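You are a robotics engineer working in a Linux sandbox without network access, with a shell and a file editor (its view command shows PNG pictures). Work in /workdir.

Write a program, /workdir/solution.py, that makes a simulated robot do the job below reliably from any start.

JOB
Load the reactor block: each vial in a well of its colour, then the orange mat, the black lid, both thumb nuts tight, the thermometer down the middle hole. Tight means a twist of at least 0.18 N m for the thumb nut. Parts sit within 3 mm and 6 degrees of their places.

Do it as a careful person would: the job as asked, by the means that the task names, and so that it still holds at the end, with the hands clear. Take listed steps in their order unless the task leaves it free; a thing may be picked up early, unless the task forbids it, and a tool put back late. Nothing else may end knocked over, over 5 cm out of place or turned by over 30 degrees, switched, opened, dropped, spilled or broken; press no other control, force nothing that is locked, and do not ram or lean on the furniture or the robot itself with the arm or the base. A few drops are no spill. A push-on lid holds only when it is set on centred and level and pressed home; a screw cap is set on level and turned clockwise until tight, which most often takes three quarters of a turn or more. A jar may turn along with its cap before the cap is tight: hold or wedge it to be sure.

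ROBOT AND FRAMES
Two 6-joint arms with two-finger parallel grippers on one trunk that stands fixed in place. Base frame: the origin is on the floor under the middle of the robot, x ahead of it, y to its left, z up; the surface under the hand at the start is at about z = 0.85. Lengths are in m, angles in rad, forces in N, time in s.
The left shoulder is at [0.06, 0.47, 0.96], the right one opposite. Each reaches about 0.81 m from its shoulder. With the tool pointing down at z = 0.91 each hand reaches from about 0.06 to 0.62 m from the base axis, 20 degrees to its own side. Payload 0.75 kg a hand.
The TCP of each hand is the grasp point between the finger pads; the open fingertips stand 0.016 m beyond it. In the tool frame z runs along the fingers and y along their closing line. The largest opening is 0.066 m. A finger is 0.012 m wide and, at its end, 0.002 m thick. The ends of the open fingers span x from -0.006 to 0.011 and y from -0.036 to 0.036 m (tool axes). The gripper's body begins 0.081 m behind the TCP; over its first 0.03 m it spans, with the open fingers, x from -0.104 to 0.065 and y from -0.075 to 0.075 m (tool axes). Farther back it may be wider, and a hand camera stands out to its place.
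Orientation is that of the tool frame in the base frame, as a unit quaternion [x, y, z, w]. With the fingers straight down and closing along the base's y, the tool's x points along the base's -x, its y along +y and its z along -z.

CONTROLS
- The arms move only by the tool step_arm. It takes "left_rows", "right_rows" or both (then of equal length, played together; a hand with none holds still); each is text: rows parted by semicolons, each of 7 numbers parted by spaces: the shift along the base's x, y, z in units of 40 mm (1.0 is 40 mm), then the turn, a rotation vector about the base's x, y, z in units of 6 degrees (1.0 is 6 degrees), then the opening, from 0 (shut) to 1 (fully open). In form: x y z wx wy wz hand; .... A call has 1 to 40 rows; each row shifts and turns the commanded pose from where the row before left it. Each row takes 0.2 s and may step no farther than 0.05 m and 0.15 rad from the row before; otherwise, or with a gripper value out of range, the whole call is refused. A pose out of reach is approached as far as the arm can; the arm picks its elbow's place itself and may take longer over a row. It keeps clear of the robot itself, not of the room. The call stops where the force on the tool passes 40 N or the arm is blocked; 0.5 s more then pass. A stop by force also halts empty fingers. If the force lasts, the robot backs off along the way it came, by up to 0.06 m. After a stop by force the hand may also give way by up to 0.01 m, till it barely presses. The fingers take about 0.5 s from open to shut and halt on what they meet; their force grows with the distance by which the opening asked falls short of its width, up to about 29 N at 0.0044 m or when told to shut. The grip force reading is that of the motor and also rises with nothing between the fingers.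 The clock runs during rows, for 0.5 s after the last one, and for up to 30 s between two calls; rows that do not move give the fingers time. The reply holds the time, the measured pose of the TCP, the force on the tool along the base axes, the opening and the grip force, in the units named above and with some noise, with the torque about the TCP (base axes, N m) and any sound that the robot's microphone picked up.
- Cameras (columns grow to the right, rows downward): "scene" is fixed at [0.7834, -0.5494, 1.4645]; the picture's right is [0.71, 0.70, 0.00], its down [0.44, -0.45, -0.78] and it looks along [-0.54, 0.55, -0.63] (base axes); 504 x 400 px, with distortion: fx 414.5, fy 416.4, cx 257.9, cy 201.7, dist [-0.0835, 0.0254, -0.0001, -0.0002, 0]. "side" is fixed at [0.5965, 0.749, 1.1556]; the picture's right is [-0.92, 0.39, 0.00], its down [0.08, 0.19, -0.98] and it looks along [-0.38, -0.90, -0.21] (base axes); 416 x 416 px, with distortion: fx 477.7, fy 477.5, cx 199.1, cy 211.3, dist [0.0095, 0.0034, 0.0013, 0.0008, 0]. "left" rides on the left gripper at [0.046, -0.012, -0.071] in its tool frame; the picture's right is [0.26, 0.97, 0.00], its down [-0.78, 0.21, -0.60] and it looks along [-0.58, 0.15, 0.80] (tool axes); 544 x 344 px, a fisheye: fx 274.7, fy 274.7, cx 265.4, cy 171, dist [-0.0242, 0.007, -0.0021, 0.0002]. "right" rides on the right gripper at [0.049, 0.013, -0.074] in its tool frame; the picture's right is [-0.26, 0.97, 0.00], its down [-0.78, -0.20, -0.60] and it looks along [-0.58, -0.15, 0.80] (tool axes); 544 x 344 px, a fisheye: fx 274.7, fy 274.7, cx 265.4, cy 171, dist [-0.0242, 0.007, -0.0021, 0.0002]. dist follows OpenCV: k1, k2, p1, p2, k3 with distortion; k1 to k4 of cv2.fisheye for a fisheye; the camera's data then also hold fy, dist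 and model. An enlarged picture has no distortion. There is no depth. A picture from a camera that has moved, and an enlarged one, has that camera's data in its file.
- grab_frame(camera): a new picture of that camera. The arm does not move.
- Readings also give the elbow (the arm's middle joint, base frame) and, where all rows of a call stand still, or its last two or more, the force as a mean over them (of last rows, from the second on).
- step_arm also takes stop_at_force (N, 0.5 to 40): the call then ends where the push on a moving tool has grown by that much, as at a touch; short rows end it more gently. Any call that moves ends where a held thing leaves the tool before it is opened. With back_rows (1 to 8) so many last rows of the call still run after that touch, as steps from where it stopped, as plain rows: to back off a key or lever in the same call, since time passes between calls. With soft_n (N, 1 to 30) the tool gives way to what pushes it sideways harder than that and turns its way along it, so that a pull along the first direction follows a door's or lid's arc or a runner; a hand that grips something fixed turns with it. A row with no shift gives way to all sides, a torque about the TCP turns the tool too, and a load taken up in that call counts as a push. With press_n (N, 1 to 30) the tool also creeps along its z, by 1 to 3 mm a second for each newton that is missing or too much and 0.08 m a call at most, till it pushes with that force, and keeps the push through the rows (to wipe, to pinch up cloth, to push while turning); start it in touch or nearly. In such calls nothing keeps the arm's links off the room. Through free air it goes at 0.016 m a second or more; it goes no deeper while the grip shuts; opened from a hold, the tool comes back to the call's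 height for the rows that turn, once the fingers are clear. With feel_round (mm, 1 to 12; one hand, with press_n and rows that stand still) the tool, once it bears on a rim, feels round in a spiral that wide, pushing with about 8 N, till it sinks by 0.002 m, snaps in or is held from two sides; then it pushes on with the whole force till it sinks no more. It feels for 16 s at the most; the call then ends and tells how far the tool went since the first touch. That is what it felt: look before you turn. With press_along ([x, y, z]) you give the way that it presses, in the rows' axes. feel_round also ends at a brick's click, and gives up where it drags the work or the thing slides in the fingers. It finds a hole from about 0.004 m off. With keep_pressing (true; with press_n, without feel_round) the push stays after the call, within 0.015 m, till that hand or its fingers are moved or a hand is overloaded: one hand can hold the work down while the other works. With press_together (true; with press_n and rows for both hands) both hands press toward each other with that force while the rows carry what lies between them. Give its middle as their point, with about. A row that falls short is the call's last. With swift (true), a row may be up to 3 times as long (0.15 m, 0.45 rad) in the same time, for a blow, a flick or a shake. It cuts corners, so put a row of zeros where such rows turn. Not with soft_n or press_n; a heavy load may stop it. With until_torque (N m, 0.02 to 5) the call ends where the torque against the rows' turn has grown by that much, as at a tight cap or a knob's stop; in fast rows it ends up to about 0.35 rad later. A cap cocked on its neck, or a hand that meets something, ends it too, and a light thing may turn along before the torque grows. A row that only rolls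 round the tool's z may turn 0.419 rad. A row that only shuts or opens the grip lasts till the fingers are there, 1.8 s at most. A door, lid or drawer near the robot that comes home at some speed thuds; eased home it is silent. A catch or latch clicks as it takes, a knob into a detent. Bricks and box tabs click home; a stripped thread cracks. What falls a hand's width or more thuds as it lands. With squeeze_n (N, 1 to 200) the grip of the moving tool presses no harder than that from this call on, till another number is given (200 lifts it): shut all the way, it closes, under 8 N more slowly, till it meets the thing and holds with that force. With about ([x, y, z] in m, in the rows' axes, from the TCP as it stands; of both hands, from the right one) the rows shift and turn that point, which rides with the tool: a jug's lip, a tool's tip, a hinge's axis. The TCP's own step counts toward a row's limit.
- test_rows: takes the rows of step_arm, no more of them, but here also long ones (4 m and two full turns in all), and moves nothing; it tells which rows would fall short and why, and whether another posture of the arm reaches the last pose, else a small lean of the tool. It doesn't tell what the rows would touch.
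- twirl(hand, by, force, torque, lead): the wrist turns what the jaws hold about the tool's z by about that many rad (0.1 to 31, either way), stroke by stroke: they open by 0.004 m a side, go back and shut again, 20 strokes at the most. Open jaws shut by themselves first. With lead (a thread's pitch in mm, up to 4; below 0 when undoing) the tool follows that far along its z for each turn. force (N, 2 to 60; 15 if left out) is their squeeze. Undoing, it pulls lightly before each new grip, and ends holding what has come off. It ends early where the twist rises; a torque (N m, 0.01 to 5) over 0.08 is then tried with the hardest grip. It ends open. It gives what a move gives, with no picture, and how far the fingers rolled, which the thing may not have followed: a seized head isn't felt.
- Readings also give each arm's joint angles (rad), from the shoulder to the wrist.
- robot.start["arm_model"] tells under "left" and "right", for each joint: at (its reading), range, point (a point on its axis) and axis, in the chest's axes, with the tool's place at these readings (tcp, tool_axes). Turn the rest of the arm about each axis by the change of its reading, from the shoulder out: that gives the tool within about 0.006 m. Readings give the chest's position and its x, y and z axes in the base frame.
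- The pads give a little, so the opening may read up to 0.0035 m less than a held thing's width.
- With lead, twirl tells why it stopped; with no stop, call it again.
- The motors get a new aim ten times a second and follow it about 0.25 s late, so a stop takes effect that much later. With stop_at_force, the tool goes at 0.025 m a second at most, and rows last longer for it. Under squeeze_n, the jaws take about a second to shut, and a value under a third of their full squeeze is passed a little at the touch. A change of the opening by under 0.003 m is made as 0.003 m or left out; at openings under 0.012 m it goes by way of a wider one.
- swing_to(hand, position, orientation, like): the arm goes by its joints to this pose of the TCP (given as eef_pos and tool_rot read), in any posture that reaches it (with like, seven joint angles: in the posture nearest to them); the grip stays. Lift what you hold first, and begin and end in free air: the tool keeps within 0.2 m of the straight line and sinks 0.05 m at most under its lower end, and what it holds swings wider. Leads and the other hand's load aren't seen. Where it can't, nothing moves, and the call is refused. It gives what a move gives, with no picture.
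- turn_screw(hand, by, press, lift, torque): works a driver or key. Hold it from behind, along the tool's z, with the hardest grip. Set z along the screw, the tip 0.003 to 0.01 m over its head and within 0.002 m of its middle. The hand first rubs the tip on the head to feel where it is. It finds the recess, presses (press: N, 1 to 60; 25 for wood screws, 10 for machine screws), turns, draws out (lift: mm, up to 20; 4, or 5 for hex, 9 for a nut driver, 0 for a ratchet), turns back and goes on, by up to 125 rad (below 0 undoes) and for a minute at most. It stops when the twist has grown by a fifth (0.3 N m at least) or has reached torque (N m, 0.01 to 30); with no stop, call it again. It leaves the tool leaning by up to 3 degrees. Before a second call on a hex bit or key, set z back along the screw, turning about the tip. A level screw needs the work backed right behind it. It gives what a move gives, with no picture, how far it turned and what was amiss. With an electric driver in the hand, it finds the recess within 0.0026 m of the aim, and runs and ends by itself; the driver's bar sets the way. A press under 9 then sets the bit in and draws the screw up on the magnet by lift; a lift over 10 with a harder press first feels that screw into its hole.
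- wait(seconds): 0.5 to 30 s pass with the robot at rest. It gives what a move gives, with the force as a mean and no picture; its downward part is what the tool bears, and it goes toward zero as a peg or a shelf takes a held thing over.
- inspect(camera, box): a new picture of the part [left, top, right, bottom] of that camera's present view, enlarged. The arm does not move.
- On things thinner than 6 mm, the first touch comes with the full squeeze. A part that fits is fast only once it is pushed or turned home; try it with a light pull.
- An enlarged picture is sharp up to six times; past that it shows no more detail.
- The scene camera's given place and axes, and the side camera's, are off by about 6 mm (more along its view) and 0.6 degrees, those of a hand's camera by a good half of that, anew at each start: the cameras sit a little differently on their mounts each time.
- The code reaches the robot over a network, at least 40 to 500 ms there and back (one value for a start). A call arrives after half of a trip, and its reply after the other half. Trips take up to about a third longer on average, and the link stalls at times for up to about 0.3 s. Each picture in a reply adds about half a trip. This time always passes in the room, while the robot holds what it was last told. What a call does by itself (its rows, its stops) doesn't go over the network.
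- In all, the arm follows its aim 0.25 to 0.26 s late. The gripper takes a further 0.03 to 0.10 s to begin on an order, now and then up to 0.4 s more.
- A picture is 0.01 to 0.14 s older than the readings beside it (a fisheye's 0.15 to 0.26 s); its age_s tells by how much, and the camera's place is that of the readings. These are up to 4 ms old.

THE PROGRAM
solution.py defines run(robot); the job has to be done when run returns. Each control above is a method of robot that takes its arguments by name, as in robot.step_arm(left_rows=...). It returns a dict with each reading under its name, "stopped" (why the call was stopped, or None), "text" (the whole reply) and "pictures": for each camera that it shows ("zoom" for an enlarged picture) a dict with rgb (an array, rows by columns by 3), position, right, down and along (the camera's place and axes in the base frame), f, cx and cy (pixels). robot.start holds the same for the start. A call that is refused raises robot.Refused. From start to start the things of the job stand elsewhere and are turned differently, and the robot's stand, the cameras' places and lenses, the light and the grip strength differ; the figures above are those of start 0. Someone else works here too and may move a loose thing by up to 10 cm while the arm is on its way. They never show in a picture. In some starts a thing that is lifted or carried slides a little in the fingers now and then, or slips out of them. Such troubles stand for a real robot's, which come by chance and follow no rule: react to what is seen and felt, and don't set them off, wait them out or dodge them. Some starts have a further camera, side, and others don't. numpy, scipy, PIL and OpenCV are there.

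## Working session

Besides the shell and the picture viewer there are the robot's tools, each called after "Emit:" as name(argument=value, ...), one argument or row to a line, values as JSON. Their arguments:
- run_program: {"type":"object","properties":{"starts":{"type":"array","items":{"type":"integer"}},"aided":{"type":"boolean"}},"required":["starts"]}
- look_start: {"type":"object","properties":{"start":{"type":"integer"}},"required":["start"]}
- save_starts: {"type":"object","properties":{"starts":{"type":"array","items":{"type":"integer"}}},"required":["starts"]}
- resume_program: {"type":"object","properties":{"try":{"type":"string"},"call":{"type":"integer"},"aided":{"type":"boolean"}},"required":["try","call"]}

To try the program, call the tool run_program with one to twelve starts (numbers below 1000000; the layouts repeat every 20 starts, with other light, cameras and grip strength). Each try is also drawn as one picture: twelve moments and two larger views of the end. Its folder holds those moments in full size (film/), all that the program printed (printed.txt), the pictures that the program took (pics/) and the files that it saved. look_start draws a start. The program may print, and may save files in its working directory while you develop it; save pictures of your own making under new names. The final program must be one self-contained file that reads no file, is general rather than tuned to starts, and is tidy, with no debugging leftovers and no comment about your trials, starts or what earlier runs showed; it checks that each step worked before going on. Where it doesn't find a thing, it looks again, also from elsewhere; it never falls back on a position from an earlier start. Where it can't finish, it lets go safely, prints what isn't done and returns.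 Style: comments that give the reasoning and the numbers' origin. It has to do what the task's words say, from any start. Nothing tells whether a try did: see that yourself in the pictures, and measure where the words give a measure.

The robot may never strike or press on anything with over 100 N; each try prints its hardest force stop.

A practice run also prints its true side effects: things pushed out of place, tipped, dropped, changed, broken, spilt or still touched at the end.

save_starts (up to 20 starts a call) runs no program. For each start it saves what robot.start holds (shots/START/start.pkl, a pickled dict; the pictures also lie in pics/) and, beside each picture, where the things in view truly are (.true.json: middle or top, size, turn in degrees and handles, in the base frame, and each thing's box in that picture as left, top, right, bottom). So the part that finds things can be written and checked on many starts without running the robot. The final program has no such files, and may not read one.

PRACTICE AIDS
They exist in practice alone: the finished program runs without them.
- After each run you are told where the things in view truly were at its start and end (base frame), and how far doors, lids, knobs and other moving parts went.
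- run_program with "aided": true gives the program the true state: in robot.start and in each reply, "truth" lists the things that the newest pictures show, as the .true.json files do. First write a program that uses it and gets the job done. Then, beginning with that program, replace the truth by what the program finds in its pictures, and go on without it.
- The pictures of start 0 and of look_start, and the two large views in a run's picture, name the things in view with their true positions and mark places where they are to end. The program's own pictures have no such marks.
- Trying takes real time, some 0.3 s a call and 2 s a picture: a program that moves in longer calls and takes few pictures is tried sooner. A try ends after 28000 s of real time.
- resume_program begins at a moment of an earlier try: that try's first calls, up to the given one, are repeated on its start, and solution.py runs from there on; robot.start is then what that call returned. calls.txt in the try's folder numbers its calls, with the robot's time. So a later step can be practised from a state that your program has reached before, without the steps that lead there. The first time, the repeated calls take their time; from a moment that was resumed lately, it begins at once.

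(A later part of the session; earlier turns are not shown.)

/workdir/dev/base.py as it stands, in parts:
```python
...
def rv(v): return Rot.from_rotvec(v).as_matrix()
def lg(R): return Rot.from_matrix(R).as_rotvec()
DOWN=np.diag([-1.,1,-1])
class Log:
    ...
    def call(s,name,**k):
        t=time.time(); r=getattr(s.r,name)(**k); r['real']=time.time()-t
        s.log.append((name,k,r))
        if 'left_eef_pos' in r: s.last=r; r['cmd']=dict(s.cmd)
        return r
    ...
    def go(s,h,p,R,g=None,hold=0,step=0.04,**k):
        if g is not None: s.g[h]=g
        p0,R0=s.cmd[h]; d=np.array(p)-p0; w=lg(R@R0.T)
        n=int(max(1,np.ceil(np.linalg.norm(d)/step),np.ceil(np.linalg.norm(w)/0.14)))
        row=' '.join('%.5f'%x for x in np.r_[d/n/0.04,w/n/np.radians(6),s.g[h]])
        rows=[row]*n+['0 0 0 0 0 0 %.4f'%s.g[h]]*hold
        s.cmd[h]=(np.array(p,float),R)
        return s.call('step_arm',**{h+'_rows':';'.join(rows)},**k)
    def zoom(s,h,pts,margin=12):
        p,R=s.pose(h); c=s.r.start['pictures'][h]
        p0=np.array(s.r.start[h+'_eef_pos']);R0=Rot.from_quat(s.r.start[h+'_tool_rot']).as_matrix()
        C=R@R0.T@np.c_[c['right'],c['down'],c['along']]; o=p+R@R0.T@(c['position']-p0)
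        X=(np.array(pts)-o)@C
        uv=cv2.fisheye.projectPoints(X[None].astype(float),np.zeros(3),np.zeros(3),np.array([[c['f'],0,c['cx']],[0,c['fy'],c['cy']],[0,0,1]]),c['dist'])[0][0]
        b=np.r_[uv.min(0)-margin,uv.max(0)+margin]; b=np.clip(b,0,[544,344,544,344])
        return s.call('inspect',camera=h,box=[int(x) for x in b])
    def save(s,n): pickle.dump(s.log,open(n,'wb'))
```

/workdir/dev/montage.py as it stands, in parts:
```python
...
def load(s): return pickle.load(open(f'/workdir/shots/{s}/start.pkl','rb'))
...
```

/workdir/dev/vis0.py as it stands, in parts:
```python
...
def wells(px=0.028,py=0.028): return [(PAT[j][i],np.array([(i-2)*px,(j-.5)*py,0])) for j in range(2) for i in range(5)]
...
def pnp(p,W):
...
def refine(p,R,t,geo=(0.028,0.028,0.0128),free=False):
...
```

View /workdir/v/a.png

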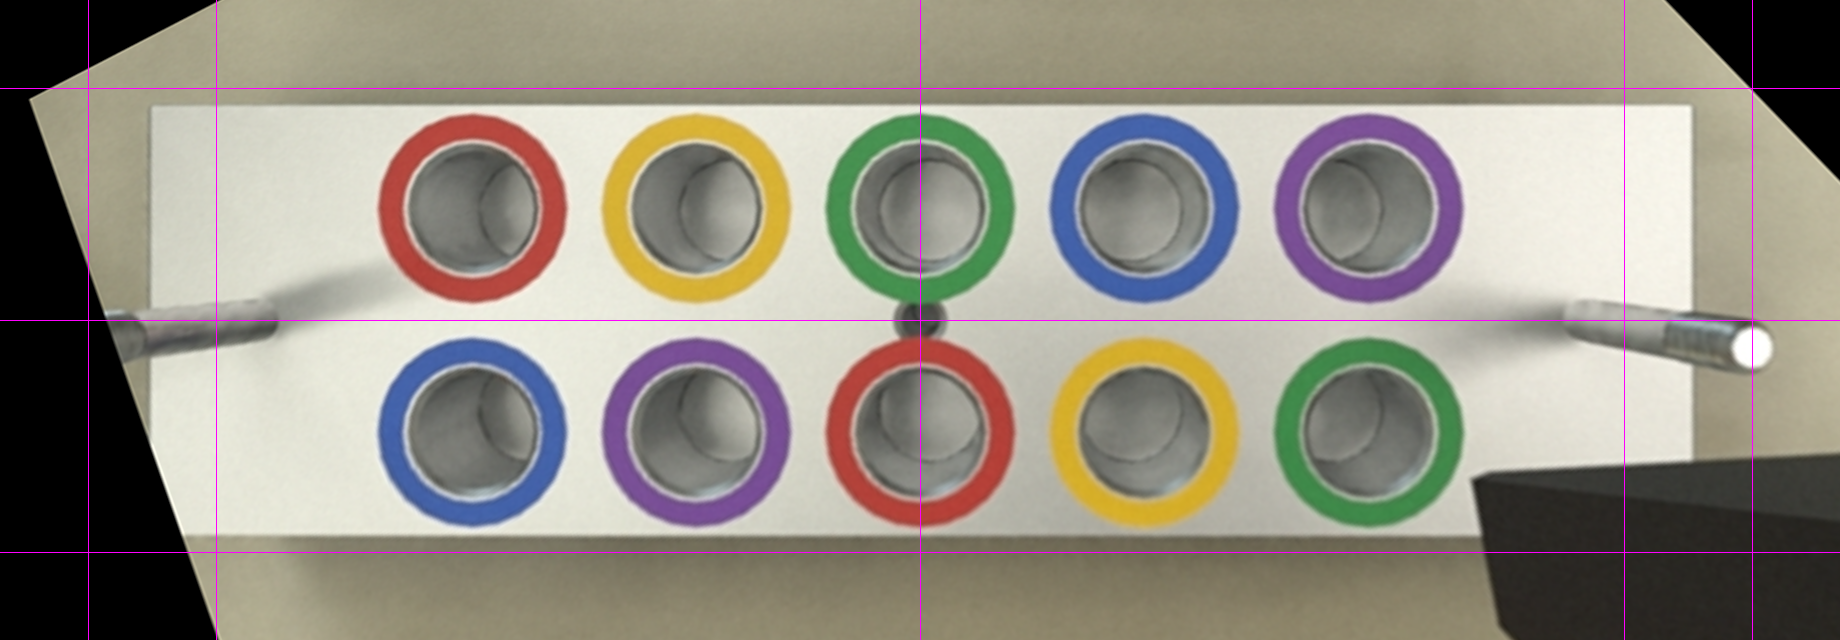

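```bash
cd /workdir/dev; cat > a2.py <<'E'
from vis0 import *
import glob
S=1.079
out={}
for s in (0,3,8,15):
    log=pickle.load(open(f'/workdir/runs/004_start{s}/e1.pkl','rb'))
    st=log[0][2]; D=[]
    for n,a,r in log:
        if n=='step_arm': prev=last if 'last' in dir() else r; last=r
        if n!='inspect': continue
        p=r['pictures']['zoom']; q=pnp(p,wells())
        if q is None: continue
        R,t,g,e=refine(p,*q,geo=(.028,.028,.01171))
        if e>0.3: continue
        D.append(dict(Rc=R.T,pc=-R.T@t*S,Rr=np.c_[p['right'],p['down'],p['along']],pr=p['position'],q=np.array(last['right_joint angles']),q0=np.array(prev['right_joint angles']),p=np.array(last['right_eef_pos']),quat=last['right_tool_rot'],cmd=last['cmd']['right']))
    out[s]=(D,st['arm_model'],[t for t in st['truth'] if t['name']=='reactor block'][0],{k:v for k,v in st['pictures']['right'].items() if k!='rgb'},st['right_eef_pos'],st['right_tool_rot'])
    print(s,len(D))
pickle.dump(out,open('cal1.pkl','wb'))
E
python3 a2.py
cat > a3.py <<'E'
from vis0 import *
np.set_printoptions(precision=2,suppress=True,linewidth=200)
out=pickle.load(open('cal1.pkl','rb'))
def fk(M,q):
    R=np.eye(3);t=np.zeros(3)
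    for i in range(7):
        if i==2: continue
        Q=rv(np.array(M['axis'][i])*(q[i]-M['at'][i])); c=np.array(M['point'][i])
        t=t+R@(c-Q@c); R=R@Q
    return R@M['tcp']+t+[0,0,.96],R@np.array(M['tool_axes']).T
for s in (0,3):
    D,AM,b,cam,p0,q0=out[s]; M=AM['right']; print(s,b)
    Rb=rv([0,0,np.radians(b['yaw'])]); pb=np.r_[b['centre'][:2],0.885]
    for d in D:
        p,R=fk(M,d['q'])
        Rt=Rb@d['Rc']; pt=Rb@d['pc']+pb
        Rq=Rot.from_quat(d['quat']).as_matrix()
        dR=Rt@d['Rr'].T
        tcp=pt+dR@(d['p']-d['pr'])
        print(d['q'][[0,1,3,4,5,6]],'fk',(p-d['p'])*1000,'cam',(pt-d['pr'])*1000,'tcp',(tcp-d['p'])*1000,'rot',np.degrees(lg(dR)),'tool',np.degrees(Rq.T@lg(dR)))
E
python3 a3.py
```

```text
0 23
3 22
8 20
15 22
0 {'name': 'reactor block', 'centre': [0.391, -0.184, 0.891], 'size': [0.208, 0.058, 0.083], 'yaw': -84.0, 'tilt': 0, 'foot_top_z': [0.85, 0.933]}
[ 0.63 -0.08  1.77  0.1   1.13  0.29] fk [ 0.56 -0.3   0.3 ] cam [ 3.97 -5.    1.01] tcp [ 2.92 -4.68  0.03] rot [ 2.05  1.58 -1.67] tool [-1.87  0.48  2.4 ]
[ 0.73  0.47  1.21 -0.    1.54 -0.63] fk [ 0.09 -0.41  0.03] cam [ 5.2  -1.68 -0.23] tcp [ 4.11 -0.05  0.41] rot [ 1.63  1.78 -1.78] tool [-2.19 -1.28  1.61]
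[0.65 0.07 1.69 0.08 1.2  0.53] fk [-0.01  0.34  0.36] cam [ 3.03 -5.16  1.15] tcp [ 1.59 -4.94  0.  ] rot [ 1.73  1.31 -1.92] tool [-1.6   0.79  2.29]
[ 0.72  0.63  0.88 -0.02  1.84  1.28] fk [-0.08  0.01 -0.12] cam [ 1.08 -5.71  2.36] tcp [-1.08 -5.16  1.34] rot [ 0.84  0.85 -1.32] tool [-0.3   1.41  1.04]
[ 0.71  0.32  1.39  0.13  1.39 -0.16] fk [-0.14 -0.11  0.27] cam [ 4.92 -2.88  0.91] tcp [ 3.98 -1.99  0.88] rot [ 1.63  1.72 -1.8 ] tool [-2.24 -0.33  1.93]
[ 0.69  0.37  1.35 -0.    1.4   0.94] fk [ 0.01  0.1  -0.11] cam [ 2.43 -5.43  1.43] tcp [ 0.32 -5.31  0.14] rot [ 1.21  1.05 -1.87] tool [-0.88  1.28  1.91]
[0.71 0.81 0.52 0.04 2.06 0.09] fk [ 0.18 -0.39  0.39] cam [ 6.18 -4.68  1.18] tcp [ 4.52 -3.41  0.75] rot [ 1.23  1.23 -1.1 ] tool [-1.94  0.26  0.64]
[0.56 0.3  1.31 0.22 1.53 0.67] fk [ 0.21 -0.31  0.51] cam [ 2.25 -5.21  2.15] tcp [ 0.69 -4.25  1.43] rot [ 1.41  1.02 -1.67] tool [-1.51  0.9   1.65]
[ 0.74  0.84  0.41 -0.18  2.14  0.63] fk [-0.39  0.13 -0.22] cam [ 4.41 -5.94  2.27] tcp [ 2.99 -5.19  1.12] rot [ 1.07  0.76 -0.82] tool [-1.15  0.91  0.48]
[0.56 0.39 1.14 0.16 1.74 1.1 ] fk [-0.05 -0.23 -0.36] cam [ 2.   -5.68  2.78] tcp [-0.34 -4.58  1.85] rot [ 1.09  1.12 -1.43] tool [-0.66  1.57  1.27]
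[ 0.73  0.54  1.09  0.02  1.59 -0.03] fk [-0.2   0.11  0.35] cam [ 5.17 -3.55  0.89] tcp [ 3.88 -2.64  0.53] rot [ 1.48  1.41 -1.7 ] tool [-2.18 -0.04  1.53]
[ 0.52  0.33  1.41  0.26  1.42 -0.88] fk [-0.48  0.21 -0.03] cam [ 5.6  -0.95  0.19] tcp [5.3  0.73 1.74] rot [ 1.87  1.94 -1.74] tool [-1.94 -1.74  1.88]
[ 0.73  0.7   0.85 -0.05  1.92  0.03] fk [ 0.09 -0.31 -0.09] cam [ 5.96 -4.18  0.79] tcp [ 4.22 -3.11  0.26] rot [ 1.21  1.2  -1.55] tool [-2.1   0.21  0.92]
[ 0.84  0.44  1.3  -0.15  1.53 -0.09] fk [0.06 0.26 0.14] cam [ 5.2  -3.02  0.25] tcp [ 3.61 -2.49 -0.44] rot [ 1.37  1.59 -1.93] tool [-2.34  0.07  1.62]
[0.64 0.24 1.38 0.02 1.44 0.8 ] fk [ 0.   -0.17  0.35] cam [ 2.26 -5.38  1.96] tcp [ 0.47 -4.9   0.65] rot [ 1.5   1.05 -1.67] tool [-1.23  1.15  1.82]
[ 0.59  0.42  1.2   0.19  1.64 -0.9 ] fk [-0.15 -0.04  0.33] cam [ 5.35 -0.85 -0.49] tcp [4.59 1.15 1.04] rot [ 1.63  1.88 -1.64] tool [-1.92 -1.79  1.42]
[ 0.89  0.39  1.33 -0.2   1.45  0.01] fk [-0.17  0.35 -0.15] cam [ 5.02 -2.99  0.7 ] tcp [ 3.65 -2.83 -0.19] rot [ 1.4   1.62 -1.86] tool [-2.19  0.26  1.78]
[ 0.83  0.51  1.06 -0.19  1.69 -0.15] fk [-0.24  0.21 -0.47] cam [ 5.56 -2.98  0.4 ] tcp [ 4.12 -2.2  -0.21] rot [ 1.42  1.4  -1.58] tool [-2.17 -0.12  1.31]
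[0.52 0.35 1.35 0.25 1.48 0.08] fk [-0.19  0.27 -0.08] cam [ 4.68 -4.22  1.31] tcp [ 3.72 -3.03  1.2 ] rot [ 1.75  1.26 -1.83] tool [-2.21  0.04  1.76]
[ 0.84  0.29  1.41 -0.23  1.5   1.71] fk [ 0.1   0.37 -0.11] cam [-0.11 -5.79  0.56] tcp [-3.02 -5.93 -0.71] rot [ 0.74  1.03 -1.79] tool [0.68 1.28 1.65]
[ 0.58  0.5   0.98  0.25  1.72 -0.25] fk [-0.58  0.49 -0.17] cam [ 5.66 -3.07  1.16] tcp [ 4.58 -1.51  1.66] rot [ 1.67  1.58 -1.35] tool [-2.28 -0.57  1.25]
[ 0.85  0.1   1.65 -0.18  1.25 -0.06] fk [ 0.56 -0.12 -0.17] cam [ 4.46 -3.4   0.82] tcp [ 3.5  -3.16  0.14] rot [ 1.72  1.78 -1.8 ] tool [-2.19  0.    2.13]
[0.59 0.09 1.6  0.09 1.28 0.26] fk [-0.17  0.13 -0.67] cam [ 3.94 -4.78  1.08] tcp [ 2.76 -4.13  0.24] rot [ 1.97  1.39 -1.73] tool [-2.02  0.46  2.12]
3 {'name': 'reactor block', 'centre': [0.378, -0.171, 0.891], 'size': [0.208, 0.058, 0.083], 'yaw': -90.0, 'tilt': 0, 'foot_top_z': [0.85, 0.933]}
[ 0.68 -0.09  1.77  0.08  1.14  0.35] fk [-0.54  0.15  0.27] cam [-4.5  -0.85 -2.71] tcp [-1.21  4.06  2.85] rot [-1.64 -5.43  5.76] tool [ 1.46 -3.45 -7.17]
[0.7  0.07 1.69 0.07 1.2  0.58] fk [-0.05  0.19 -0.23] cam [-6.83 -0.09 -3.21] tcp [-1.58  4.95  1.85] rot [-1.16 -5.    6.2 ] tool [ 0.85 -3.82 -7.03]
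[ 0.75  0.6   0.93 -0.01  1.82  1.32] fk [0.16 0.03 0.55] cam [-11.42   5.11  -3.8 ] tcp [-1.89  7.79 -1.82] rot [-0.06 -3.93  5.6 ] tool [-1.85 -4.42 -4.88]
[ 0.76  0.32  1.39  0.13  1.39 -0.12] fk [ 0.18  0.16 -0.48] cam [-2.57  1.87 -3.4 ] tcp [-0.71  5.26 -0.61] rot [-0.42 -4.61  5.87] tool [ 3.38 -1.97 -6.37]
[ 0.73  0.35  1.36 -0.    1.39  0.98] fk [-0.3  -0.2  -0.17] cam [-9.78  2.56 -3.8 ] tcp [-1.72  6.92  0.41] rot [-0.83 -4.53  6.3 ] tool [-0.42 -4.44 -6.4 ]
[0.74 0.8  0.54 0.05 2.05 0.13] fk [-0.16 -0.08  0.3 ] cam [-7.08  3.81 -4.65] tcp [-2.39  6.83 -2.6 ] rot [ 0.29 -3.66  4.72] tool [ 3.06 -3.05 -4.14]
[0.6  0.29 1.34 0.22 1.51 0.71] fk [ 0.05 -0.32 -0.33] cam [-8.88  1.25 -5.53] tcp [-1.34  3.89 -1.89] rot [-0.72 -5.1   5.21] tool [ 0.89 -4.2  -5.93]
[ 0.78  0.81  0.45 -0.17  2.13  0.67] fk [-0.1   0.39 -0.22] cam [-9.78  4.27 -3.42] tcp [-3.07  7.86 -0.76] rot [-0.32 -3.15  5.04] tool [ 0.85 -4.42 -3.9 ]
[0.59 0.37 1.17 0.17 1.72 1.13] fk [ 0.65 -0.17  0.17] cam [-11.02   3.61  -4.35] tcp [-1.52  4.96 -2.  ] rot [-0.57 -4.78  5.05] tool [-0.89 -4.6  -5.18]
[ 0.77  0.54  1.09  0.02  1.59 -0.01] fk [ 0.16 -0.11  0.22] cam [-3.7   2.61 -3.33] tcp [-0.6   6.24 -0.69] rot [-0.32 -4.01  5.88] tool [ 3.5  -2.53 -5.67]
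[ 0.56  0.31  1.42  0.26  1.41 -0.84] fk [-0.04  0.61  0.01] cam [ 0.07  2.04 -3.19] tcp [ 0.12  2.18 -3.06] rot [-0.99 -5.04  5.49] tool [ 3.99  0.94 -6.3 ]
[ 0.77  0.69  0.85 -0.04  1.93  0.06] fk [0.32 0.15 0.5 ] cam [-5.7   2.93 -3.99] tcp [-1.13  6.27 -2.29] rot [ 0.29 -3.2   5.5 ] tool [ 3.47 -2.94 -4.46]
[ 0.88  0.45  1.29 -0.15  1.54 -0.05] fk [-0.15 -0.    0.37] cam [-2.42  3.37 -1.23] tcp [-0.4   7.8   0.84] rot [-0.27 -2.97  6.61] tool [ 3.5  -2.42 -5.87]
[0.67 0.23 1.4  0.02 1.43 0.84] fk [ 0.23 -0.14 -0.31] cam [-8.66  1.83 -3.2 ] tcp [-1.35  5.74  1.44] rot [-1.22 -4.69  5.88] tool [ 0.13 -4.35 -6.26]
[ 0.62  0.41  1.22  0.19  1.64 -0.86] fk [ 0.04 -0.23 -0.4 ] cam [-0.8   3.7  -3.37] tcp [ 0.22  3.43 -3.54] rot [-0.3  -4.62  5.32] tool [ 4.3   1.1  -5.48]
[ 0.93  0.4   1.32 -0.19  1.47  0.05] fk [ 0.05  0.11 -0.2 ] cam [-2.46  3.97 -0.47] tcp [-0.95  9.11  2.09] rot [-0.51 -3.15  6.63] tool [ 3.03 -2.79 -6.1 ]
[ 0.87  0.52  1.05 -0.18  1.7  -0.11] fk [-0.08  0.51 -0.44] cam [-1.91  4.61 -0.61] tcp [0.12 8.37 1.36] rot [-0.63 -2.86  6.08] tool [ 3.54 -2.11 -5.35]
[0.56 0.34 1.37 0.25 1.47 0.12] fk [ 0.17  0.17 -0.14] cam [-6.09 -0.39 -6.07] tcp [-1.31  2.28 -2.87] rot [-0.77 -5.1   5.41] tool [ 3.11 -2.99 -6.11]
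[ 0.88  0.29  1.41 -0.22  1.51  1.75] fk [ 0.45 -0.33 -0.02] cam [-12.03   6.71  -1.21] tcp [-1.64 10.13  1.65] rot [-0.7  -3.5   6.73] tool [-3.63 -3.01 -5.98]
[ 0.62  0.48  1.02  0.25  1.7  -0.22] fk [ 0.16 -0.27  0.04] cam [-4.37  2.53 -4.9 ] tcp [-1.3   4.33 -2.72] rot [-0.43 -4.99  4.72] tool [ 4.02 -1.65 -5.34]
[ 0.89  0.1   1.65 -0.19  1.25 -0.01] fk [-0.28  0.22 -0.2 ] cam [-1.29  2.65  1.15] tcp [-1.02  8.07  4.29] rot [-0.98 -3.9   6.8 ] tool [ 2.82 -2.75 -6.85]
[0.64 0.08 1.61 0.07 1.28 0.31] fk [ 0.35 -0.55 -0.25] cam [-4.84 -0.9  -3.22] tcp [-0.78  3.57  1.45] rot [-1.41 -4.94  5.96] tool [ 1.96 -3.49 -6.77]
```

```bash
cd /workdir/dev; cat > a4.py <<'E'
from vis0 import *
np.set_printoptions(precision=2,suppress=True,linewidth=200)
out=pickle.load(open('cal1.pkl','rb'))
J=[0,1,3,4,5,6]
def fk(M,q,full=False):
    R=np.eye(3);t=np.zeros(3); ax=[];pt=[]
    for k,i in enumerate(J):
        ax.append(R@M['axis'][i]); pt.append(R@M['point'][i]+t+[0,0,.96])
        Q=rv(np.array(M['axis'][i])*(q[k]-M['at'][i])); c=np.array(M['point'][i])
        t=t+R@(c-Q@c); R=R@Q
    T=Rot.from_matrix(np.array(M['tool_axes']).T).as_matrix()
    if full: return R@M['tcp']+t+[0,0,.96],R@T,np.array(ax),np.array(pt)
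    return R@M['tcp']+t+[0,0,.96],R@T
def grav(M,q):
    p,R,ax,pt=fk(M,q,True)
    masses=[(1,(pt[1]+pt[2])/2,0.8),(2,(pt[2]+pt[3])/2,0.35),(3,(pt[3]+pt[4])/2,0.4),(4,pt[5],0.15),(5,p-0.09*R[:,2]-0.02*R[:,0],0.6)]
    return np.array([sum(ax[j]@np.cross(c-pt[j],[0,0,-9.81*m]) for k,c,m in masses if k>=j) for j in range(6)])
if __name__=='__main__':
  for s in (0,3,8,15):
    D,AM,b,cam,p0,q0=out[s]; M=AM['right']; print(s,b['centre'],b['yaw'])
    pf,Rf=fk(M,np.array(M['at'])[J]); Cn=Rf.T@Rot.from_matrix(np.c_[cam['right'],cam['down'],cam['along']]).as_matrix(); cn=Rf.T@(cam['position']-pf)
    for d in D:
        Rr=Rot.from_matrix(d['Rr']).as_matrix()
        def f(q):
            p,R=fk(M,q); return np.r_[p+R@cn-d['pr'],0.2*lg(R@Cn@Rr.T)]
        d['qq']=least_squares(f,d['q'][J]).x; d['g']=grav(M,d['qq']); d['dir']=np.sign(d['q'][J]-d['q0'][J])
    for mode in ('off','off+cam','off+cam+grav','off+cam+grav+back','off+cam+grav+gain','off+cam+grav+base'):
        def f(x,prior=True):
            r=[]
            Rb=rv([0,0,np.radians(b['yaw'])+x[3]]); pb=np.r_[b['centre'][:2],0.885]+x[:3]
            for d in D:
                q=d['qq']+x[4:10]
                if 'grav' in mode: q=q+x[17:23]*d['g']
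                if 'back' in mode: q=q+x[23:29]*d['dir']
                if 'gain' in mode: q=q+x[23:29]*(d['qq']-np.array(M['at'])[J])
                p,R=fk(M,q)
                if 'base' in mode: p=rv(x[23:26])@(p-[.06,-.47,.9])+[.06,-.47,.9]+x[26:29]; R=rv(x[23:26])@R
                pc=p+R@(cn+('cam' in mode)*x[10:13]); Rc=R@rv(('cam' in mode)*x[13:16])@Cn
                # error at the block
                X=Rc@(d['Rc'].T@(-d['pc']*(1+x[16])))+pc-pb
                r.append(np.r_[X*1000,np.degrees(lg(Rc@(Rb@d['Rc']).T))*3])
            r=np.array(r)
            return np.r_[r.ravel(),x[:2]*1000,x[2]*50,x[3]*100,x[4:]*3] if prior else r
        x=least_squares(f,np.zeros(29),x_scale=0.01).x; r=f(x,False)
        print(mode,'rms mm',r[:,:3].std(0),'deg',r[:,3:].std(0)/3)
        if 'grav' in mode: print('    blk',x[:3]*1000,'%.2f'%np.degrees(x[3]),'off',np.degrees(x[4:10]),'cam',x[10:13]*1000,np.degrees(x[13:16]),'scale %.4f'%(1.079*(1+x[16])*28),'g',np.degrees(x[17:23]),'x',np.degrees(x[23:]))
E
python3 a4.py
```

```text
0 [0.391, -0.184, 0.891] -84.0
off rms mm [1.54 2.   0.55] deg [0.28 0.31 0.06]
off+cam rms mm [0.15 0.13 0.21] deg [0.09 0.07 0.02]
off+cam+grav rms mm [0.13 0.12 0.15] deg [0.08 0.08 0.03]
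    blk [-0.44 -0.15 -0.42] -0.44 off [-0.85  0.42  0.96  1.93  0.26  0.57] cam [-1.45 -4.27 -0.02] [-0.28 -0.46  0.58] scale 29.9922 g [-0.   -0.04 -0.24 -0.52 -0.05 -0.96] x [0. 0. 0. 0. 0. 0.]
off+cam+grav+back rms mm [0.13 0.12 0.15] deg [0.08 0.08 0.03]
    blk [-0.4  -0.11 -0.26] -0.44 off [-0.85  0.48  1.01  1.93  0.26  0.57] cam [-1.47 -4.27 -0.19] [-0.28 -0.46  0.58] scale 29.9869 g [ 0.   -0.05 -0.25 -0.49 -0.09 -0.68] x [-0.01  0.   -0.    0.01 -0.    0.01]
off+cam+grav+gain rms mm [0.13 0.09 0.14] deg [0.07 0.08 0.02]
    blk [-0.18  0.08 -0.08] -0.45 off [-0.84  1.17  0.43  1.92  0.23  0.58] cam [-1.58 -4.28 -0.58] [-0.3  -0.5   0.59] scale 29.9273 g [-0.   -0.17 -0.09 -0.23 -0.26  0.23] x [-0.37  0.5  -0.01  0.14  0.04  0.02]
off+cam+grav+base rms mm [0.11 0.11 0.14] deg [0.06 0.08 0.02]
    blk [-0.  0.  0.] -0.00 off [-0.13 -0.11  1.48  2.04  0.42  0.64] cam [-1.43 -4.26 -0.13] [-0.29 -0.49  0.65] scale 30.0103 g [-0.   -0.02 -0.34 -0.39  0.04 -0.23] x [-0.15  0.01 -0.13  0.26 -0.17 -0.06]
3 [0.378, -0.171, 0.891] -90.0
off rms mm [0.43 0.61 0.6 ] deg [0.09 0.22 0.1 ]
off+cam rms mm [0.22 0.39 0.54] deg [0.09 0.19 0.05]
off+cam+grav rms mm [0.21 0.4  0.16] deg [0.14 0.15 0.07]
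    blk [1.14 0.65 3.82] 0.77 off [ 2.13 -1.3   3.15 -3.49 -2.27 -2.18] cam [ 1.83 -2.88  1.5 ] [-0.24 -0.22 -2.17] scale 29.9996 g [-0.    0.09 -0.78  1.04  0.95  2.69] x [0. 0. 0. 0. 0. 0.]
off+cam+grav+back rms mm [0.21 0.38 0.15] deg [0.13 0.15 0.07]
    blk [1.   0.5  3.66] 0.79 off [ 2.12 -1.31  3.65 -3.48 -2.3  -2.19] cam [ 1.78 -2.9   1.8 ] [-0.23 -0.23 -2.18] scale 29.9901 g [-0.    0.08 -0.89  1.14  1.02  1.58] x [ 0.02 -0.02 -0.05  0.03 -0.04 -0.01]
off+cam+grav+gain rms mm [0.18 0.25 0.15] deg [0.11 0.14 0.06]
    blk [ 0.45 -0.03  1.69] 0.83 off [ 2.28 -2.39  3.78 -3.43 -2.26 -2.22] cam [ 2.22 -2.88  4.16] [-0.18 -0.1  -2.21] scale 30.1439 g [-0.    0.23 -0.93 -0.08  1.32 -1.25] x [ 1.14 -0.39  0.11 -0.7  -0.07 -0.02]
off+cam+grav+base rms mm [0.16 0.19 0.15] deg [0.11 0.13 0.03]
    blk [ 0. -0.  0.] -0.00 off [ 0.52 -0.44  1.24 -3.4  -2.81 -2.32] cam [ 1.76 -3.2  -1.02] [-0.27 -0.02 -2.31] scale 30.0642 g [ 0.   -0.01 -0.39 -0.07  0.29  0.41] x [-0.6   0.44  0.52 -0.6   0.09 -0.06]
8 [0.382, -0.164, 0.891] -89.0
off rms mm [1.08 1.08 0.52] deg [0.16 0.22 0.11]
off+cam rms mm [0.22 0.24 0.39] deg [0.13 0.18 0.03]
off+cam+grav rms mm [0.24 0.22 0.2 ] deg [0.14 0.18 0.04]
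    blk [0.45 0.48 0.78] -0.11 off [-0.43 -0.75  1.65  1.85 -1.17  1.15] cam [2.8  0.59 0.06] [ 0.3  -0.22  1.15] scale 29.9884 g [ 0.    0.05 -0.32  0.45  0.45  0.16] x [0. 0. 0. 0. 0. 0.]
off+cam+grav+back rms mm [0.24 0.22 0.2 ] deg [0.13 0.17 0.04]
    blk [0.36 0.39 0.48] -0.09 off [-0.43 -0.82  1.76  1.87 -1.2   1.13] cam [2.83 0.59 0.31] [ 0.31 -0.22  1.13] scale 29.9989 g [-0.    0.06 -0.34  0.54  0.5  -0.9 ] x [ 0.02 -0.01 -0.02  0.03 -0.01 -0.01]
off+cam+grav+gain rms mm [0.2  0.23 0.19] deg [0.13 0.16 0.04]
    blk [0.04 0.09 1.8 ] -0.09 off [-0.21 -1.61  1.82  1.87 -0.85  1.14] cam [3.1  0.59 1.26] [ 0.33 -0.1   1.14] scale 30.0705 g [-0.    0.17 -0.45 -0.4   0.03 -0.13] x [ 0.75 -0.41  0.02 -0.43 -0.49 -0.01]
off+cam+grav+base rms mm [0.15 0.19 0.2 ] deg [0.12 0.16 0.04]
    blk [ 0.  0. -0.] 0.00 off [-0.13  0.32  0.48  2.08 -1.38  1.16] cam [ 2.57  0.33 -0.62] [ 0.24 -0.17  1.17] scale 30.0760 g [-0.    0.02 -0.06  0.42  0.3  -0.84] x [ 0.05 -0.52 -0.13 -0.01 -0.18  0.08]
15 [0.397, -0.138, 0.891] -84.0
off rms mm [1.08 0.59 0.75] deg [0.11 0.12 0.14]
off+cam rms mm [0.42 0.35 0.58] deg [0.09 0.13 0.1 ]
off+cam+grav rms mm [0.41 0.35 0.51] deg [0.12 0.12 0.1 ]
    blk [0.91 0.88 1.96] 0.05 off [-0.57 -0.8   0.61  2.25 -0.29 -0.3 ] cam [ 0.91 -1.97  5.5 ] [-0.12 -0.02 -0.29] scale 30.1071 g [ 0.    0.04 -0.23  0.84  0.42 -1.07] x [0. 0. 0. 0. 0. 0.]
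off+cam+grav+back rms mm [0.35 0.28 0.51] deg [0.11 0.13 0.11]
    blk [0.63 0.58 1.33] 0.06 off [-0.58 -0.98  0.87  2.26 -0.26 -0.31] cam [ 0.94 -2.    6.69] [-0.12 -0.02 -0.3 ] scale 30.1017 g [ 0.    0.05 -0.29  0.83  0.55 -2.66] x [ 0.05 -0.02 -0.04  0.01 -0.04 -0.  ]
off+cam+grav+gain rms mm [0.37 0.29 0.45] deg [0.08 0.1  0.09]
    blk [0.26 0.22 2.48] 0.09 off [-0.33 -2.91  2.52  2.26 -0.13 -0.32] cam [ 1.17 -2.01  7.34] [-0.09  0.09 -0.32] scale 30.1397 g [-0.    0.36 -0.8   0.06  0.59 -2.78] x [ 0.91 -1.47 -0.27 -0.28 -0.58 -0.02]
off+cam+grav+base rms mm [0.23 0.28 0.4 ] deg [0.1  0.11 0.06]
    blk [ 0.    0.   -0.01] 0.00 off [-0.35  0.01 -0.3   1.9  -0.69 -0.35] cam [ 0.92 -1.68  5.24] [-0.04  0.06 -0.34] scale 30.0822 g [ 0.   -0.01 -0.06  0.35  0.18 -3.25] x [ 0.18  0.47 -0.35 -0.29 -0.06  0.08]
```

```bash
cd /workdir/dev; cat > plot.py <<'E'
import numpy as np,cv2
def plot(series,out,W=1500,H=230,labels=None):
    ims=[]
    cols=[(200,0,0),(0,0,220),(0,150,0),(0,160,200),(150,0,150),(0,0,0)]
    for k,S in enumerate(series):
        im=np.full((H,W,3),255,np.uint8); S=[np.array(s,float) for s in S]
        S=[np.c_[np.arange(len(s)),s] if s.ndim==1 else s for s in S]
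        A=np.vstack(S); lo=np.nanmin(A,0);hi=np.nanmax(A,0); hi=np.maximum(hi,lo+1e-9)
        f=lambda p:(int(60+(p[0]-lo[0])/(hi[0]-lo[0])*(W-70)),int(H-15-(p[1]-lo[1])/(hi[1]-lo[1])*(H-30)))
        st=10**np.floor(np.log10((hi[1]-lo[1])/2.5)); 
        if (hi[1]-lo[1])/st>12: st*=2.5
        for y in np.arange(np.ceil(lo[1]/st)*st,hi[1],st):
            cv2.line(im,f((lo[0],y)),f((hi[0],y)),(220,220,220),1); cv2.putText(im,'%.4g'%round(y,9),(2,f((0,y))[1]+4),0,.4,(0,0,0),1)
        for c,s in zip(cols,S):
            for a,b in zip(s[:-1],s[1:]):
                if not np.isnan(a+b).any(): cv2.line(im,f(a),f(b),c,1,cv2.LINE_AA)
            for a in s:
                if not np.isnan(a).any(): cv2.circle(im,f(a),2,c,-1)
        if labels: cv2.putText(im,labels[k]+'  x:%.4g..%.4g'%(lo[0],hi[0]),(70,12),0,.45,(0,0,0),1)
        ims.append(im)
    cv2.imwrite(out,np.vstack(ims))
E
cat > a5.py <<'E'
from a4 import *
from plot import plot
log=pickle.load(open('/workdir/runs/004_start8/e1.pkl','rb'))
M=log[0][2]['arm_model']['right']
def ik(p,R,q0):
    def f(q):
        a,B=fk(M,q); return np.r_[a-p,0.2*lg(B@R.T)]
    return least_squares(f,q0).x
Q=[];C=[];Jr=[]
for n,a,r in log[1:69]:
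    q0=np.array(r['right_joint angles'])[J]; Jr.append(q0)
    Q.append(ik(r['right_eef_pos'],Rot.from_quat(r['right_tool_rot']).as_matrix(),q0)); C.append(ik(*r['cmd']['right'],q0))
Q=np.array(Q);C=np.array(C);Jr=np.array(Jr)
plot([[1000*(C[:,j]-C[0,j]),1000*(Q[:,j]-C[0,j]),1000*(Jr[:,j]-C[0,j])] for j in range(6)],'/workdir/v/a.png',H=200)
print([(n,round(r['real'],2)) for n,a,r in log[60:76]])
E
python3 a5.py
```

```text
[('step_arm', 0.62), ('step_arm', 0.83), ('step_arm', 1.47), ('step_arm', 0.67), ('step_arm', 0.88), ('wait', 2.4), ('wait', 3.17), ('wait', 1.82), ('wait', 2.63), ('test_rows', 0.21), ('step_arm', 1.49), ('inspect', 1.55), ('test_rows', 0.32), ('step_arm', 3.3), ('inspect', 1.42), ('test_rows', 0.23)]
```

View /workdir/v/a.png

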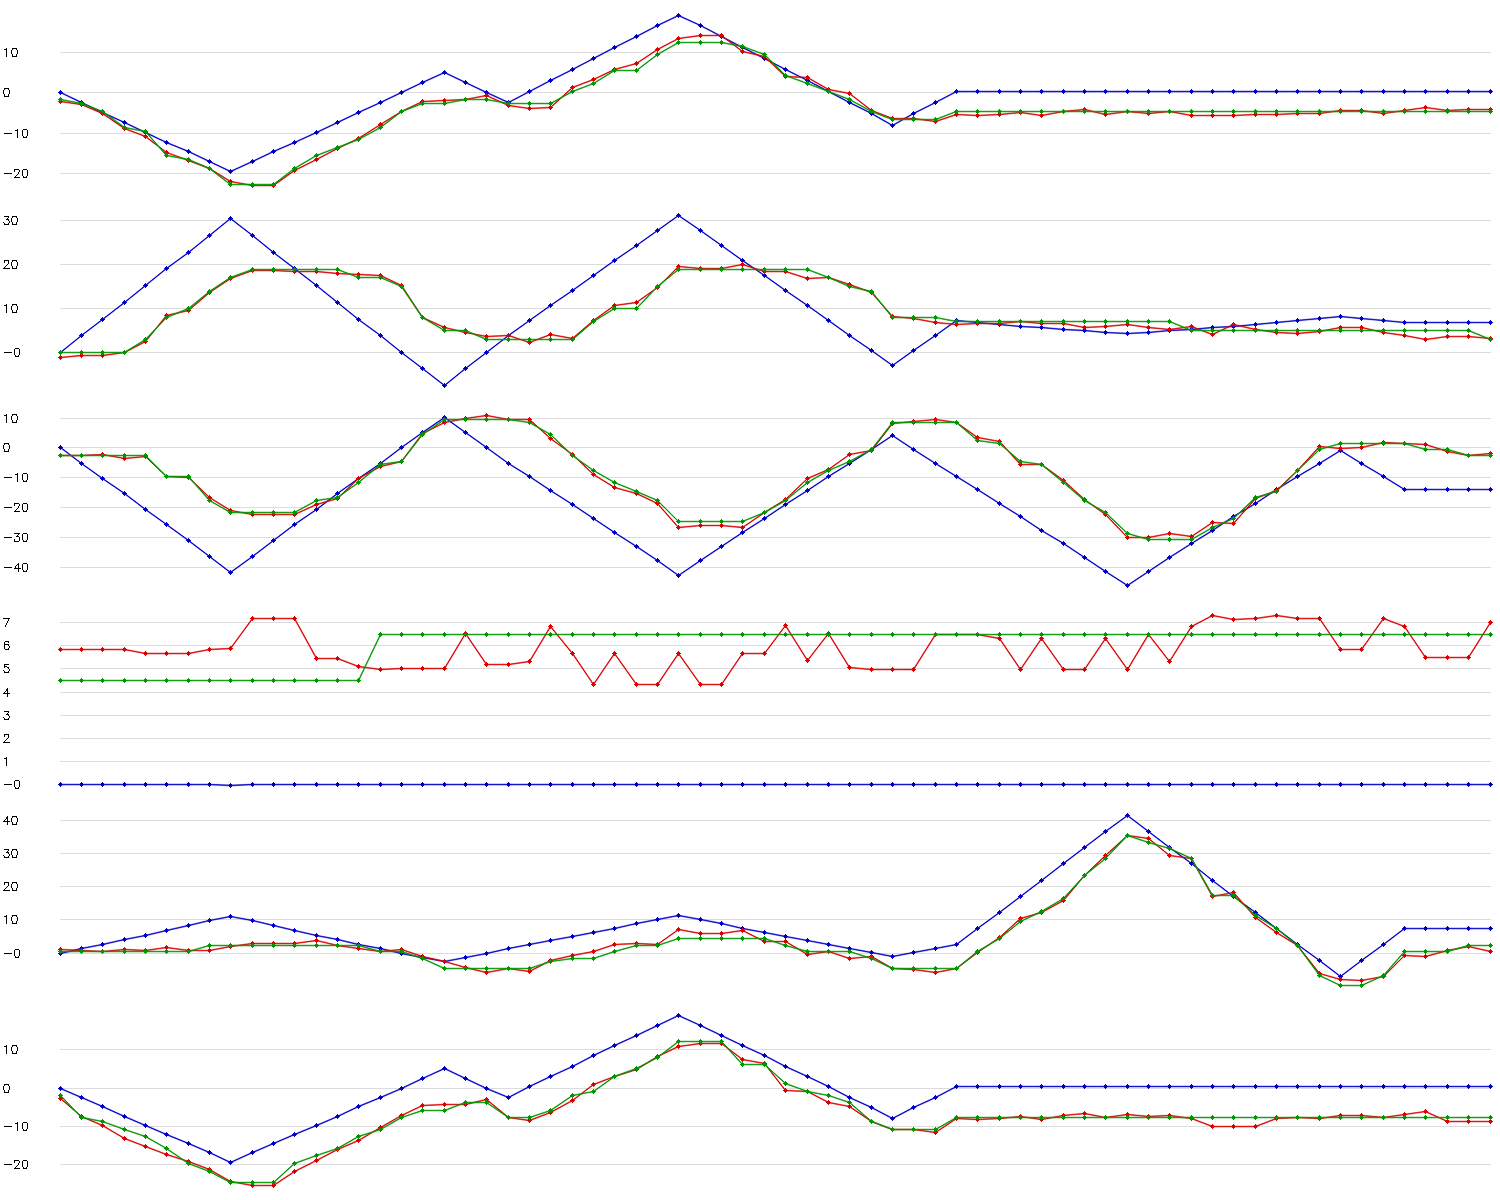

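```bash
cd /workdir
cat > dev/e2.py <<'E'
J=[0,1,3,4,5,6]
def fk(M,q):
    R=np.eye(3);t=np.zeros(3)
    for k,i in enumerate(J):
        a=np.array(M['axis'][i]); Q=rv(a/np.linalg.norm(a)*(q[k]-M['at'][i])); c=np.array(M['point'][i])
        t=t+R@(c-Q@c); R=R@Q
    return R@M['tcp']+t+[0,0,.96],R@Rot.from_matrix(np.array(M['tool_axes']).T).as_matrix()
def ik(M,p,R,q0):
    from scipy.optimize import least_squares
    def f(q):
        a,B=fk(M,q); return np.r_[a-p,0.2*lg(B@R.T)]
    return least_squares(f,q0).x
def run(robot):
    L=Log(robot); h='right'; M=robot.start['arm_model'][h]
    T={t['name']:t for t in robot.start['truth']}
    p=np.array([0.36,-0.2,1.0])
    L.go(h,p,DOWN,hold=3)
    q=ik(M,p,DOWN,np.array(M['at'])[J])
    yaw=T['reactor block']['yaw']
    if yaw==-84:
      for j,st,pre in((0,0.0005,0.02),(1,0.0005,0.04),(2,0.0005,0.04)):
        q[j]+=pre; L.go(h,*fk(M,q))
        for i in range(22):
            q[j]+=st; r=L.go(h,*fk(M,q)); r['q']=q.copy(); r['j']=j
        q[j]-=pre
      L.save('e2.pkl'); return
    for hh in('right','left'):
      for g in(1.0,0.6,0.23,0.0):
        L.go(hh,*L.cmd[hh],g=g,hold=2)
        L.call('grab_frame',camera=hh)
        if g in(0.23,0.0): L.call('inspect',camera=hh,box=[200,90,340,230])
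    L.go(h,*L.cmd[h],g=1.0)
    def look(h,X,yaw,dist,size,tilt=0):
        az=np.arctan2(X[1]-(.47 if h=='left' else -.47),X[0]-.06)
        R=rv([0,0,az+yaw])@rv([0,-tilt,0])@DOWN
        L.go(h,L.cmd[h][0]*[1,1,0]+[0,0,1.03],L.cmd[h][1])
        p=np.array(X)-R@[0.0,0,dist]
        L.go(h,np.r_[p[:2],max(p[2],1.03)],R); L.go(h,p,R,g=1.,hold=2)
        L.zoom(h,[np.array(X)+size*s*e for e in np.eye(3) for s in(-1,1)],4)
    for n in('reactor lid','seal mat'):
        t=T[n]; a=np.radians(t['yaw']); u=np.array([np.cos(a),np.sin(a),0]); u*=-np.sign(u[1])
        c=np.array(t['centre'])
        look('right',c+0.089*u,0,0.07,0.02); look('right',c,0,0.09,0.02,0.2); look('right',c,-0.5,0.17,0.12,0.2)
    t=T['reactor block']; a=np.radians(t['yaw']); u=np.array([np.cos(a),np.sin(a),0]); u*=-np.sign(u[1]); c=np.array(t['centre'])
    look('right',c+0.089*u+[0,0,.03],0,0.05,0.03,0.5)
    look('right',c+0.089*u+[0,0,.04],0,0.04,0.008,0.3)
    L.go('right',np.array([0.3,-0.4,1.08]),DOWN)
    for t in robot.start['truth']:
        if t['name']=='thumb nut' and t['centre'][1]>0: look('left',t['centre'],0,0.06,0.018,0.3)
    c=np.array(T['thermometer']['centre'])
    look('left',c,0,0.08,0.045,0.6)
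    look('left',c+[-.084,-.04,-.03],0,0.2,0.11,0.)
    t=[t for t in robot.start['truth'] if 'vial' in t['name'] and t['centre'][1]>.2][0]
    look('left',t['centre'],0,0.06,0.028,0.4)
    L.save('e2.pkl')
E
cat dev/base.py dev/e2.py > solution.py
```

```text
(no output)
```

Emit:
run_program(
  starts=[0,13,5],
  aided=true,
)

```text
start 0: the program ran to its end; ended at 79 s after 70 calls; force stops 0; side effects: none; picture: runs/005_start0/film.png
truly, at the start (base frame, m): reactor block middle [0.391, -0.184, 0.891], turned -84.0 degrees; red vial middle [0.433, -0.032, 0.872], turned 105.0 degrees; yellow vial middle [0.329, 0.196, 0.872], turned 158.0 degrees; green vial middle [0.268, -0.027, 0.872], turned -74.0 degrees; blue vial middle [0.259, 0.208, 0.872], turned 115.0 degrees; purple vial middle [0.349, -0.034, 0.872], turned -95.0 degrees; blue vial middle [0.301, 0.055, 0.876], turned 138.0 degrees; purple vial middle [0.247, 0.04, 0.872], turned 89.0 degrees; red vial middle [0.283, 0.161, 0.872], turned -157.0 degrees; yellow vial middle [0.258, 0.119, 0.872], turned 40.0 degrees; green vial middle [0.477, 0.232, 0.872], turned 76.0 degrees; seal mat middle [0.504, -0.164, 0.862], turned -85.0 degrees; reactor lid middle [0.275, -0.179, 0.865], turned -80.0 degrees; thermometer middle [0.469, 0.097, 0.904], turned -90.0 degrees; thumb nut middle [0.354, 0.098, 0.876], turned -144.0 degrees; thumb nut middle [0.356, 0.148, 0.858], turned 16.0 degrees
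truly, at the end (base frame, m): reactor block middle [0.391, -0.184, 0.891], turned -84.0 degrees; red vial middle [0.433, -0.032, 0.872], turned 105.0 degrees; yellow vial middle [0.329, 0.196, 0.872], turned 158.0 degrees; green vial middle [0.268, -0.027, 0.872], turned -74.0 degrees; blue vial middle [0.259, 0.208, 0.872], turned 115.0 degrees; purple vial middle [0.349, -0.034, 0.872], turned -95.0 degrees; blue vial middle [0.301, 0.055, 0.876], turned 138.0 degrees; purple vial middle [0.247, 0.04, 0.872], turned 89.0 degrees; red vial middle [0.283, 0.161, 0.872], turned -157.0 degrees; yellow vial middle [0.258, 0.119, 0.872], turned 40.0 degrees; green vial middle [0.477, 0.232, 0.872], turned 76.0 degrees; seal mat middle [0.504, -0.164, 0.862], turned -85.0 degrees; reactor lid middle [0.275, -0.179, 0.865], turned -80.0 degrees; thermometer middle [0.469, 0.097, 0.904], turned -90.0 degrees; thumb nut middle [0.354, 0.098, 0.876], turned -144.0 degrees; thumb nut middle [0.356, 0.148, 0.858], turned 16.0 degrees

start 13: the program ran to its end; ended at 84 s after 75 calls; force stops 0; side effects: none; picture: runs/005_start13/film.png
truly, at the start (base frame, m): reactor block middle [0.39, -0.06, 0.891], turned -90.0 degrees; red vial middle [0.459, 0.285, 0.872], turned -13.0 degrees; yellow vial middle [0.394, 0.245, 0.872], turned 113.0 degrees; green vial middle [0.384, 0.282, 0.872], turned -26.0 degrees; blue vial middle [0.325, 0.287, 0.872], turned 104.0 degrees; purple vial middle [0.345, 0.067, 0.872], turned 94.0 degrees; blue vial middle [0.242, 0.175, 0.872], turned -46.0 degrees; purple vial middle [0.25, 0.258, 0.872], turned -130.0 degrees; red vial middle [0.446, 0.059, 0.872], turned 76.0 degrees; yellow vial middle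 [0.301, 0.113, 0.876], turned -90.0 degrees; green vial middle [0.406, 0.066, 0.872], turned -19.0 degrees; seal mat middle [0.47, -0.107, 0.862], turned -88.0 degrees; reactor lid middle [0.274, -0.041, 0.865], turned -93.0 degrees; thermometer middle [0.469, 0.197, 0.904], turned -90.0 degrees; thumb nut middle [0.288, 0.079, 0.862], turned -178.0 degrees; thumb nut middle [0.441, 0.144, 0.876], turned -39.0 degrees
truly, at the end (base frame, m): reactor block middle [0.39, -0.06, 0.891], turned -90.0 degrees; red vial middle [0.459, 0.285, 0.872], turned -13.0 degrees; yellow vial middle [0.394, 0.245, 0.872], turned 113.0 degrees; green vial middle [0.384, 0.282, 0.872], turned -26.0 degrees; blue vial middle [0.325, 0.287, 0.872], turned 104.0 degrees; purple vial middle [0.345, 0.067, 0.872], turned 94.0 degrees; blue vial middle [0.242, 0.175, 0.872], turned -46.0 degrees; purple vial middle [0.25, 0.258, 0.872], turned -130.0 degrees; red vial middle [0.446, 0.059, 0.872], turned 76.0 degrees; yellow vial middle [0.301, 0.113, 0.876], turned -90.0 degrees; green vial middle [0.406, 0.066, 0.872], turned -19.0 degrees; seal mat middle [0.47, -0.107, 0.862], turned -88.0 degrees; reactor lid middle [0.274, -0.041, 0.865], turned -93.0 degrees; thermometer middle [0.469, 0.197, 0.904], turned -90.0 degrees; thumb nut middle [0.288, 0.079, 0.862], turned -178.0 degrees; thumb nut middle [0.441, 0.144, 0.876], turned -39.0 degrees

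start 5: the program ran to its end; ended at 102 s after 71 calls; force stops 0; side effects: none; picture: runs/005_start5/film.png
truly, at the start (base frame, m): reactor block middle [0.413, -0.2, 0.891], turned -90.0 degrees; red vial middle [0.527, 0.153, 0.872], turned 46.0 degrees; yellow vial middle [0.293, -0.019, 0.872], turned -162.0 degrees; green vial middle [0.531, 0.233, 0.872], turned -79.0 degrees; blue vial middle [0.482, 0.186, 0.872], turned -76.0 degrees; purple vial middle [0.299, 0.104, 0.872], turned -117.0 degrees; blue vial middle [0.44, 0.251, 0.872], turned -99.0 degrees; purple vial middle [0.292, 0.028, 0.872], turned -161.0 degrees; red vial middle [0.519, 0.013, 0.876], turned 177.0 degrees; yellow vial middle [0.531, -0.029, 0.872], turned -172.0 degrees; green vial middle [0.447, 0.182, 0.872], turned 100.0 degrees; seal mat middle [0.491, -0.196, 0.862], turned -90.0 degrees; reactor lid middle [0.322, -0.152, 0.865], turned -92.0 degrees; thermometer middle [0.519, 0.097, 0.904], turned -90.0 degrees; thumb nut middle [0.434, 0.156, 0.858], turned -158.0 degrees; thumb nut middle [0.283, -0.067, 0.858], turned 66.0 degrees
truly, at the end (base frame, m): reactor block middle [0.413, -0.2, 0.891], turned -90.0 degrees; red vial middle [0.527, 0.153, 0.872], turned 46.0 degrees; yellow vial middle [0.293, -0.019, 0.872], turned -162.0 degrees; green vial middle [0.531, 0.233, 0.872], turned -79.0 degrees; blue vial middle [0.482, 0.186, 0.872], turned -76.0 degrees; purple vial middle [0.299, 0.104, 0.872], turned -117.0 degrees; blue vial middle [0.44, 0.251, 0.872], turned -99.0 degrees; purple vial middle [0.292, 0.028, 0.872], turned -161.0 degrees; red vial middle [0.519, 0.013, 0.876], turned 177.0 degrees; yellow vial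 middle [0.531, -0.029, 0.872], turned -172.0 degrees; green vial middle [0.447, 0.182, 0.872], turned 100.0 degrees; seal mat middle [0.491, -0.196, 0.862], turned -90.0 degrees; reactor lid middle [0.322, -0.152, 0.865], turned -92.0 degrees; thermometer middle [0.519, 0.097, 0.904], turned -90.0 degrees; thumb nut middle [0.434, 0.156, 0.858], turned -158.0 degrees; thumb nut middle [0.283, -0.067, 0.858], turned 66.0 degrees
```

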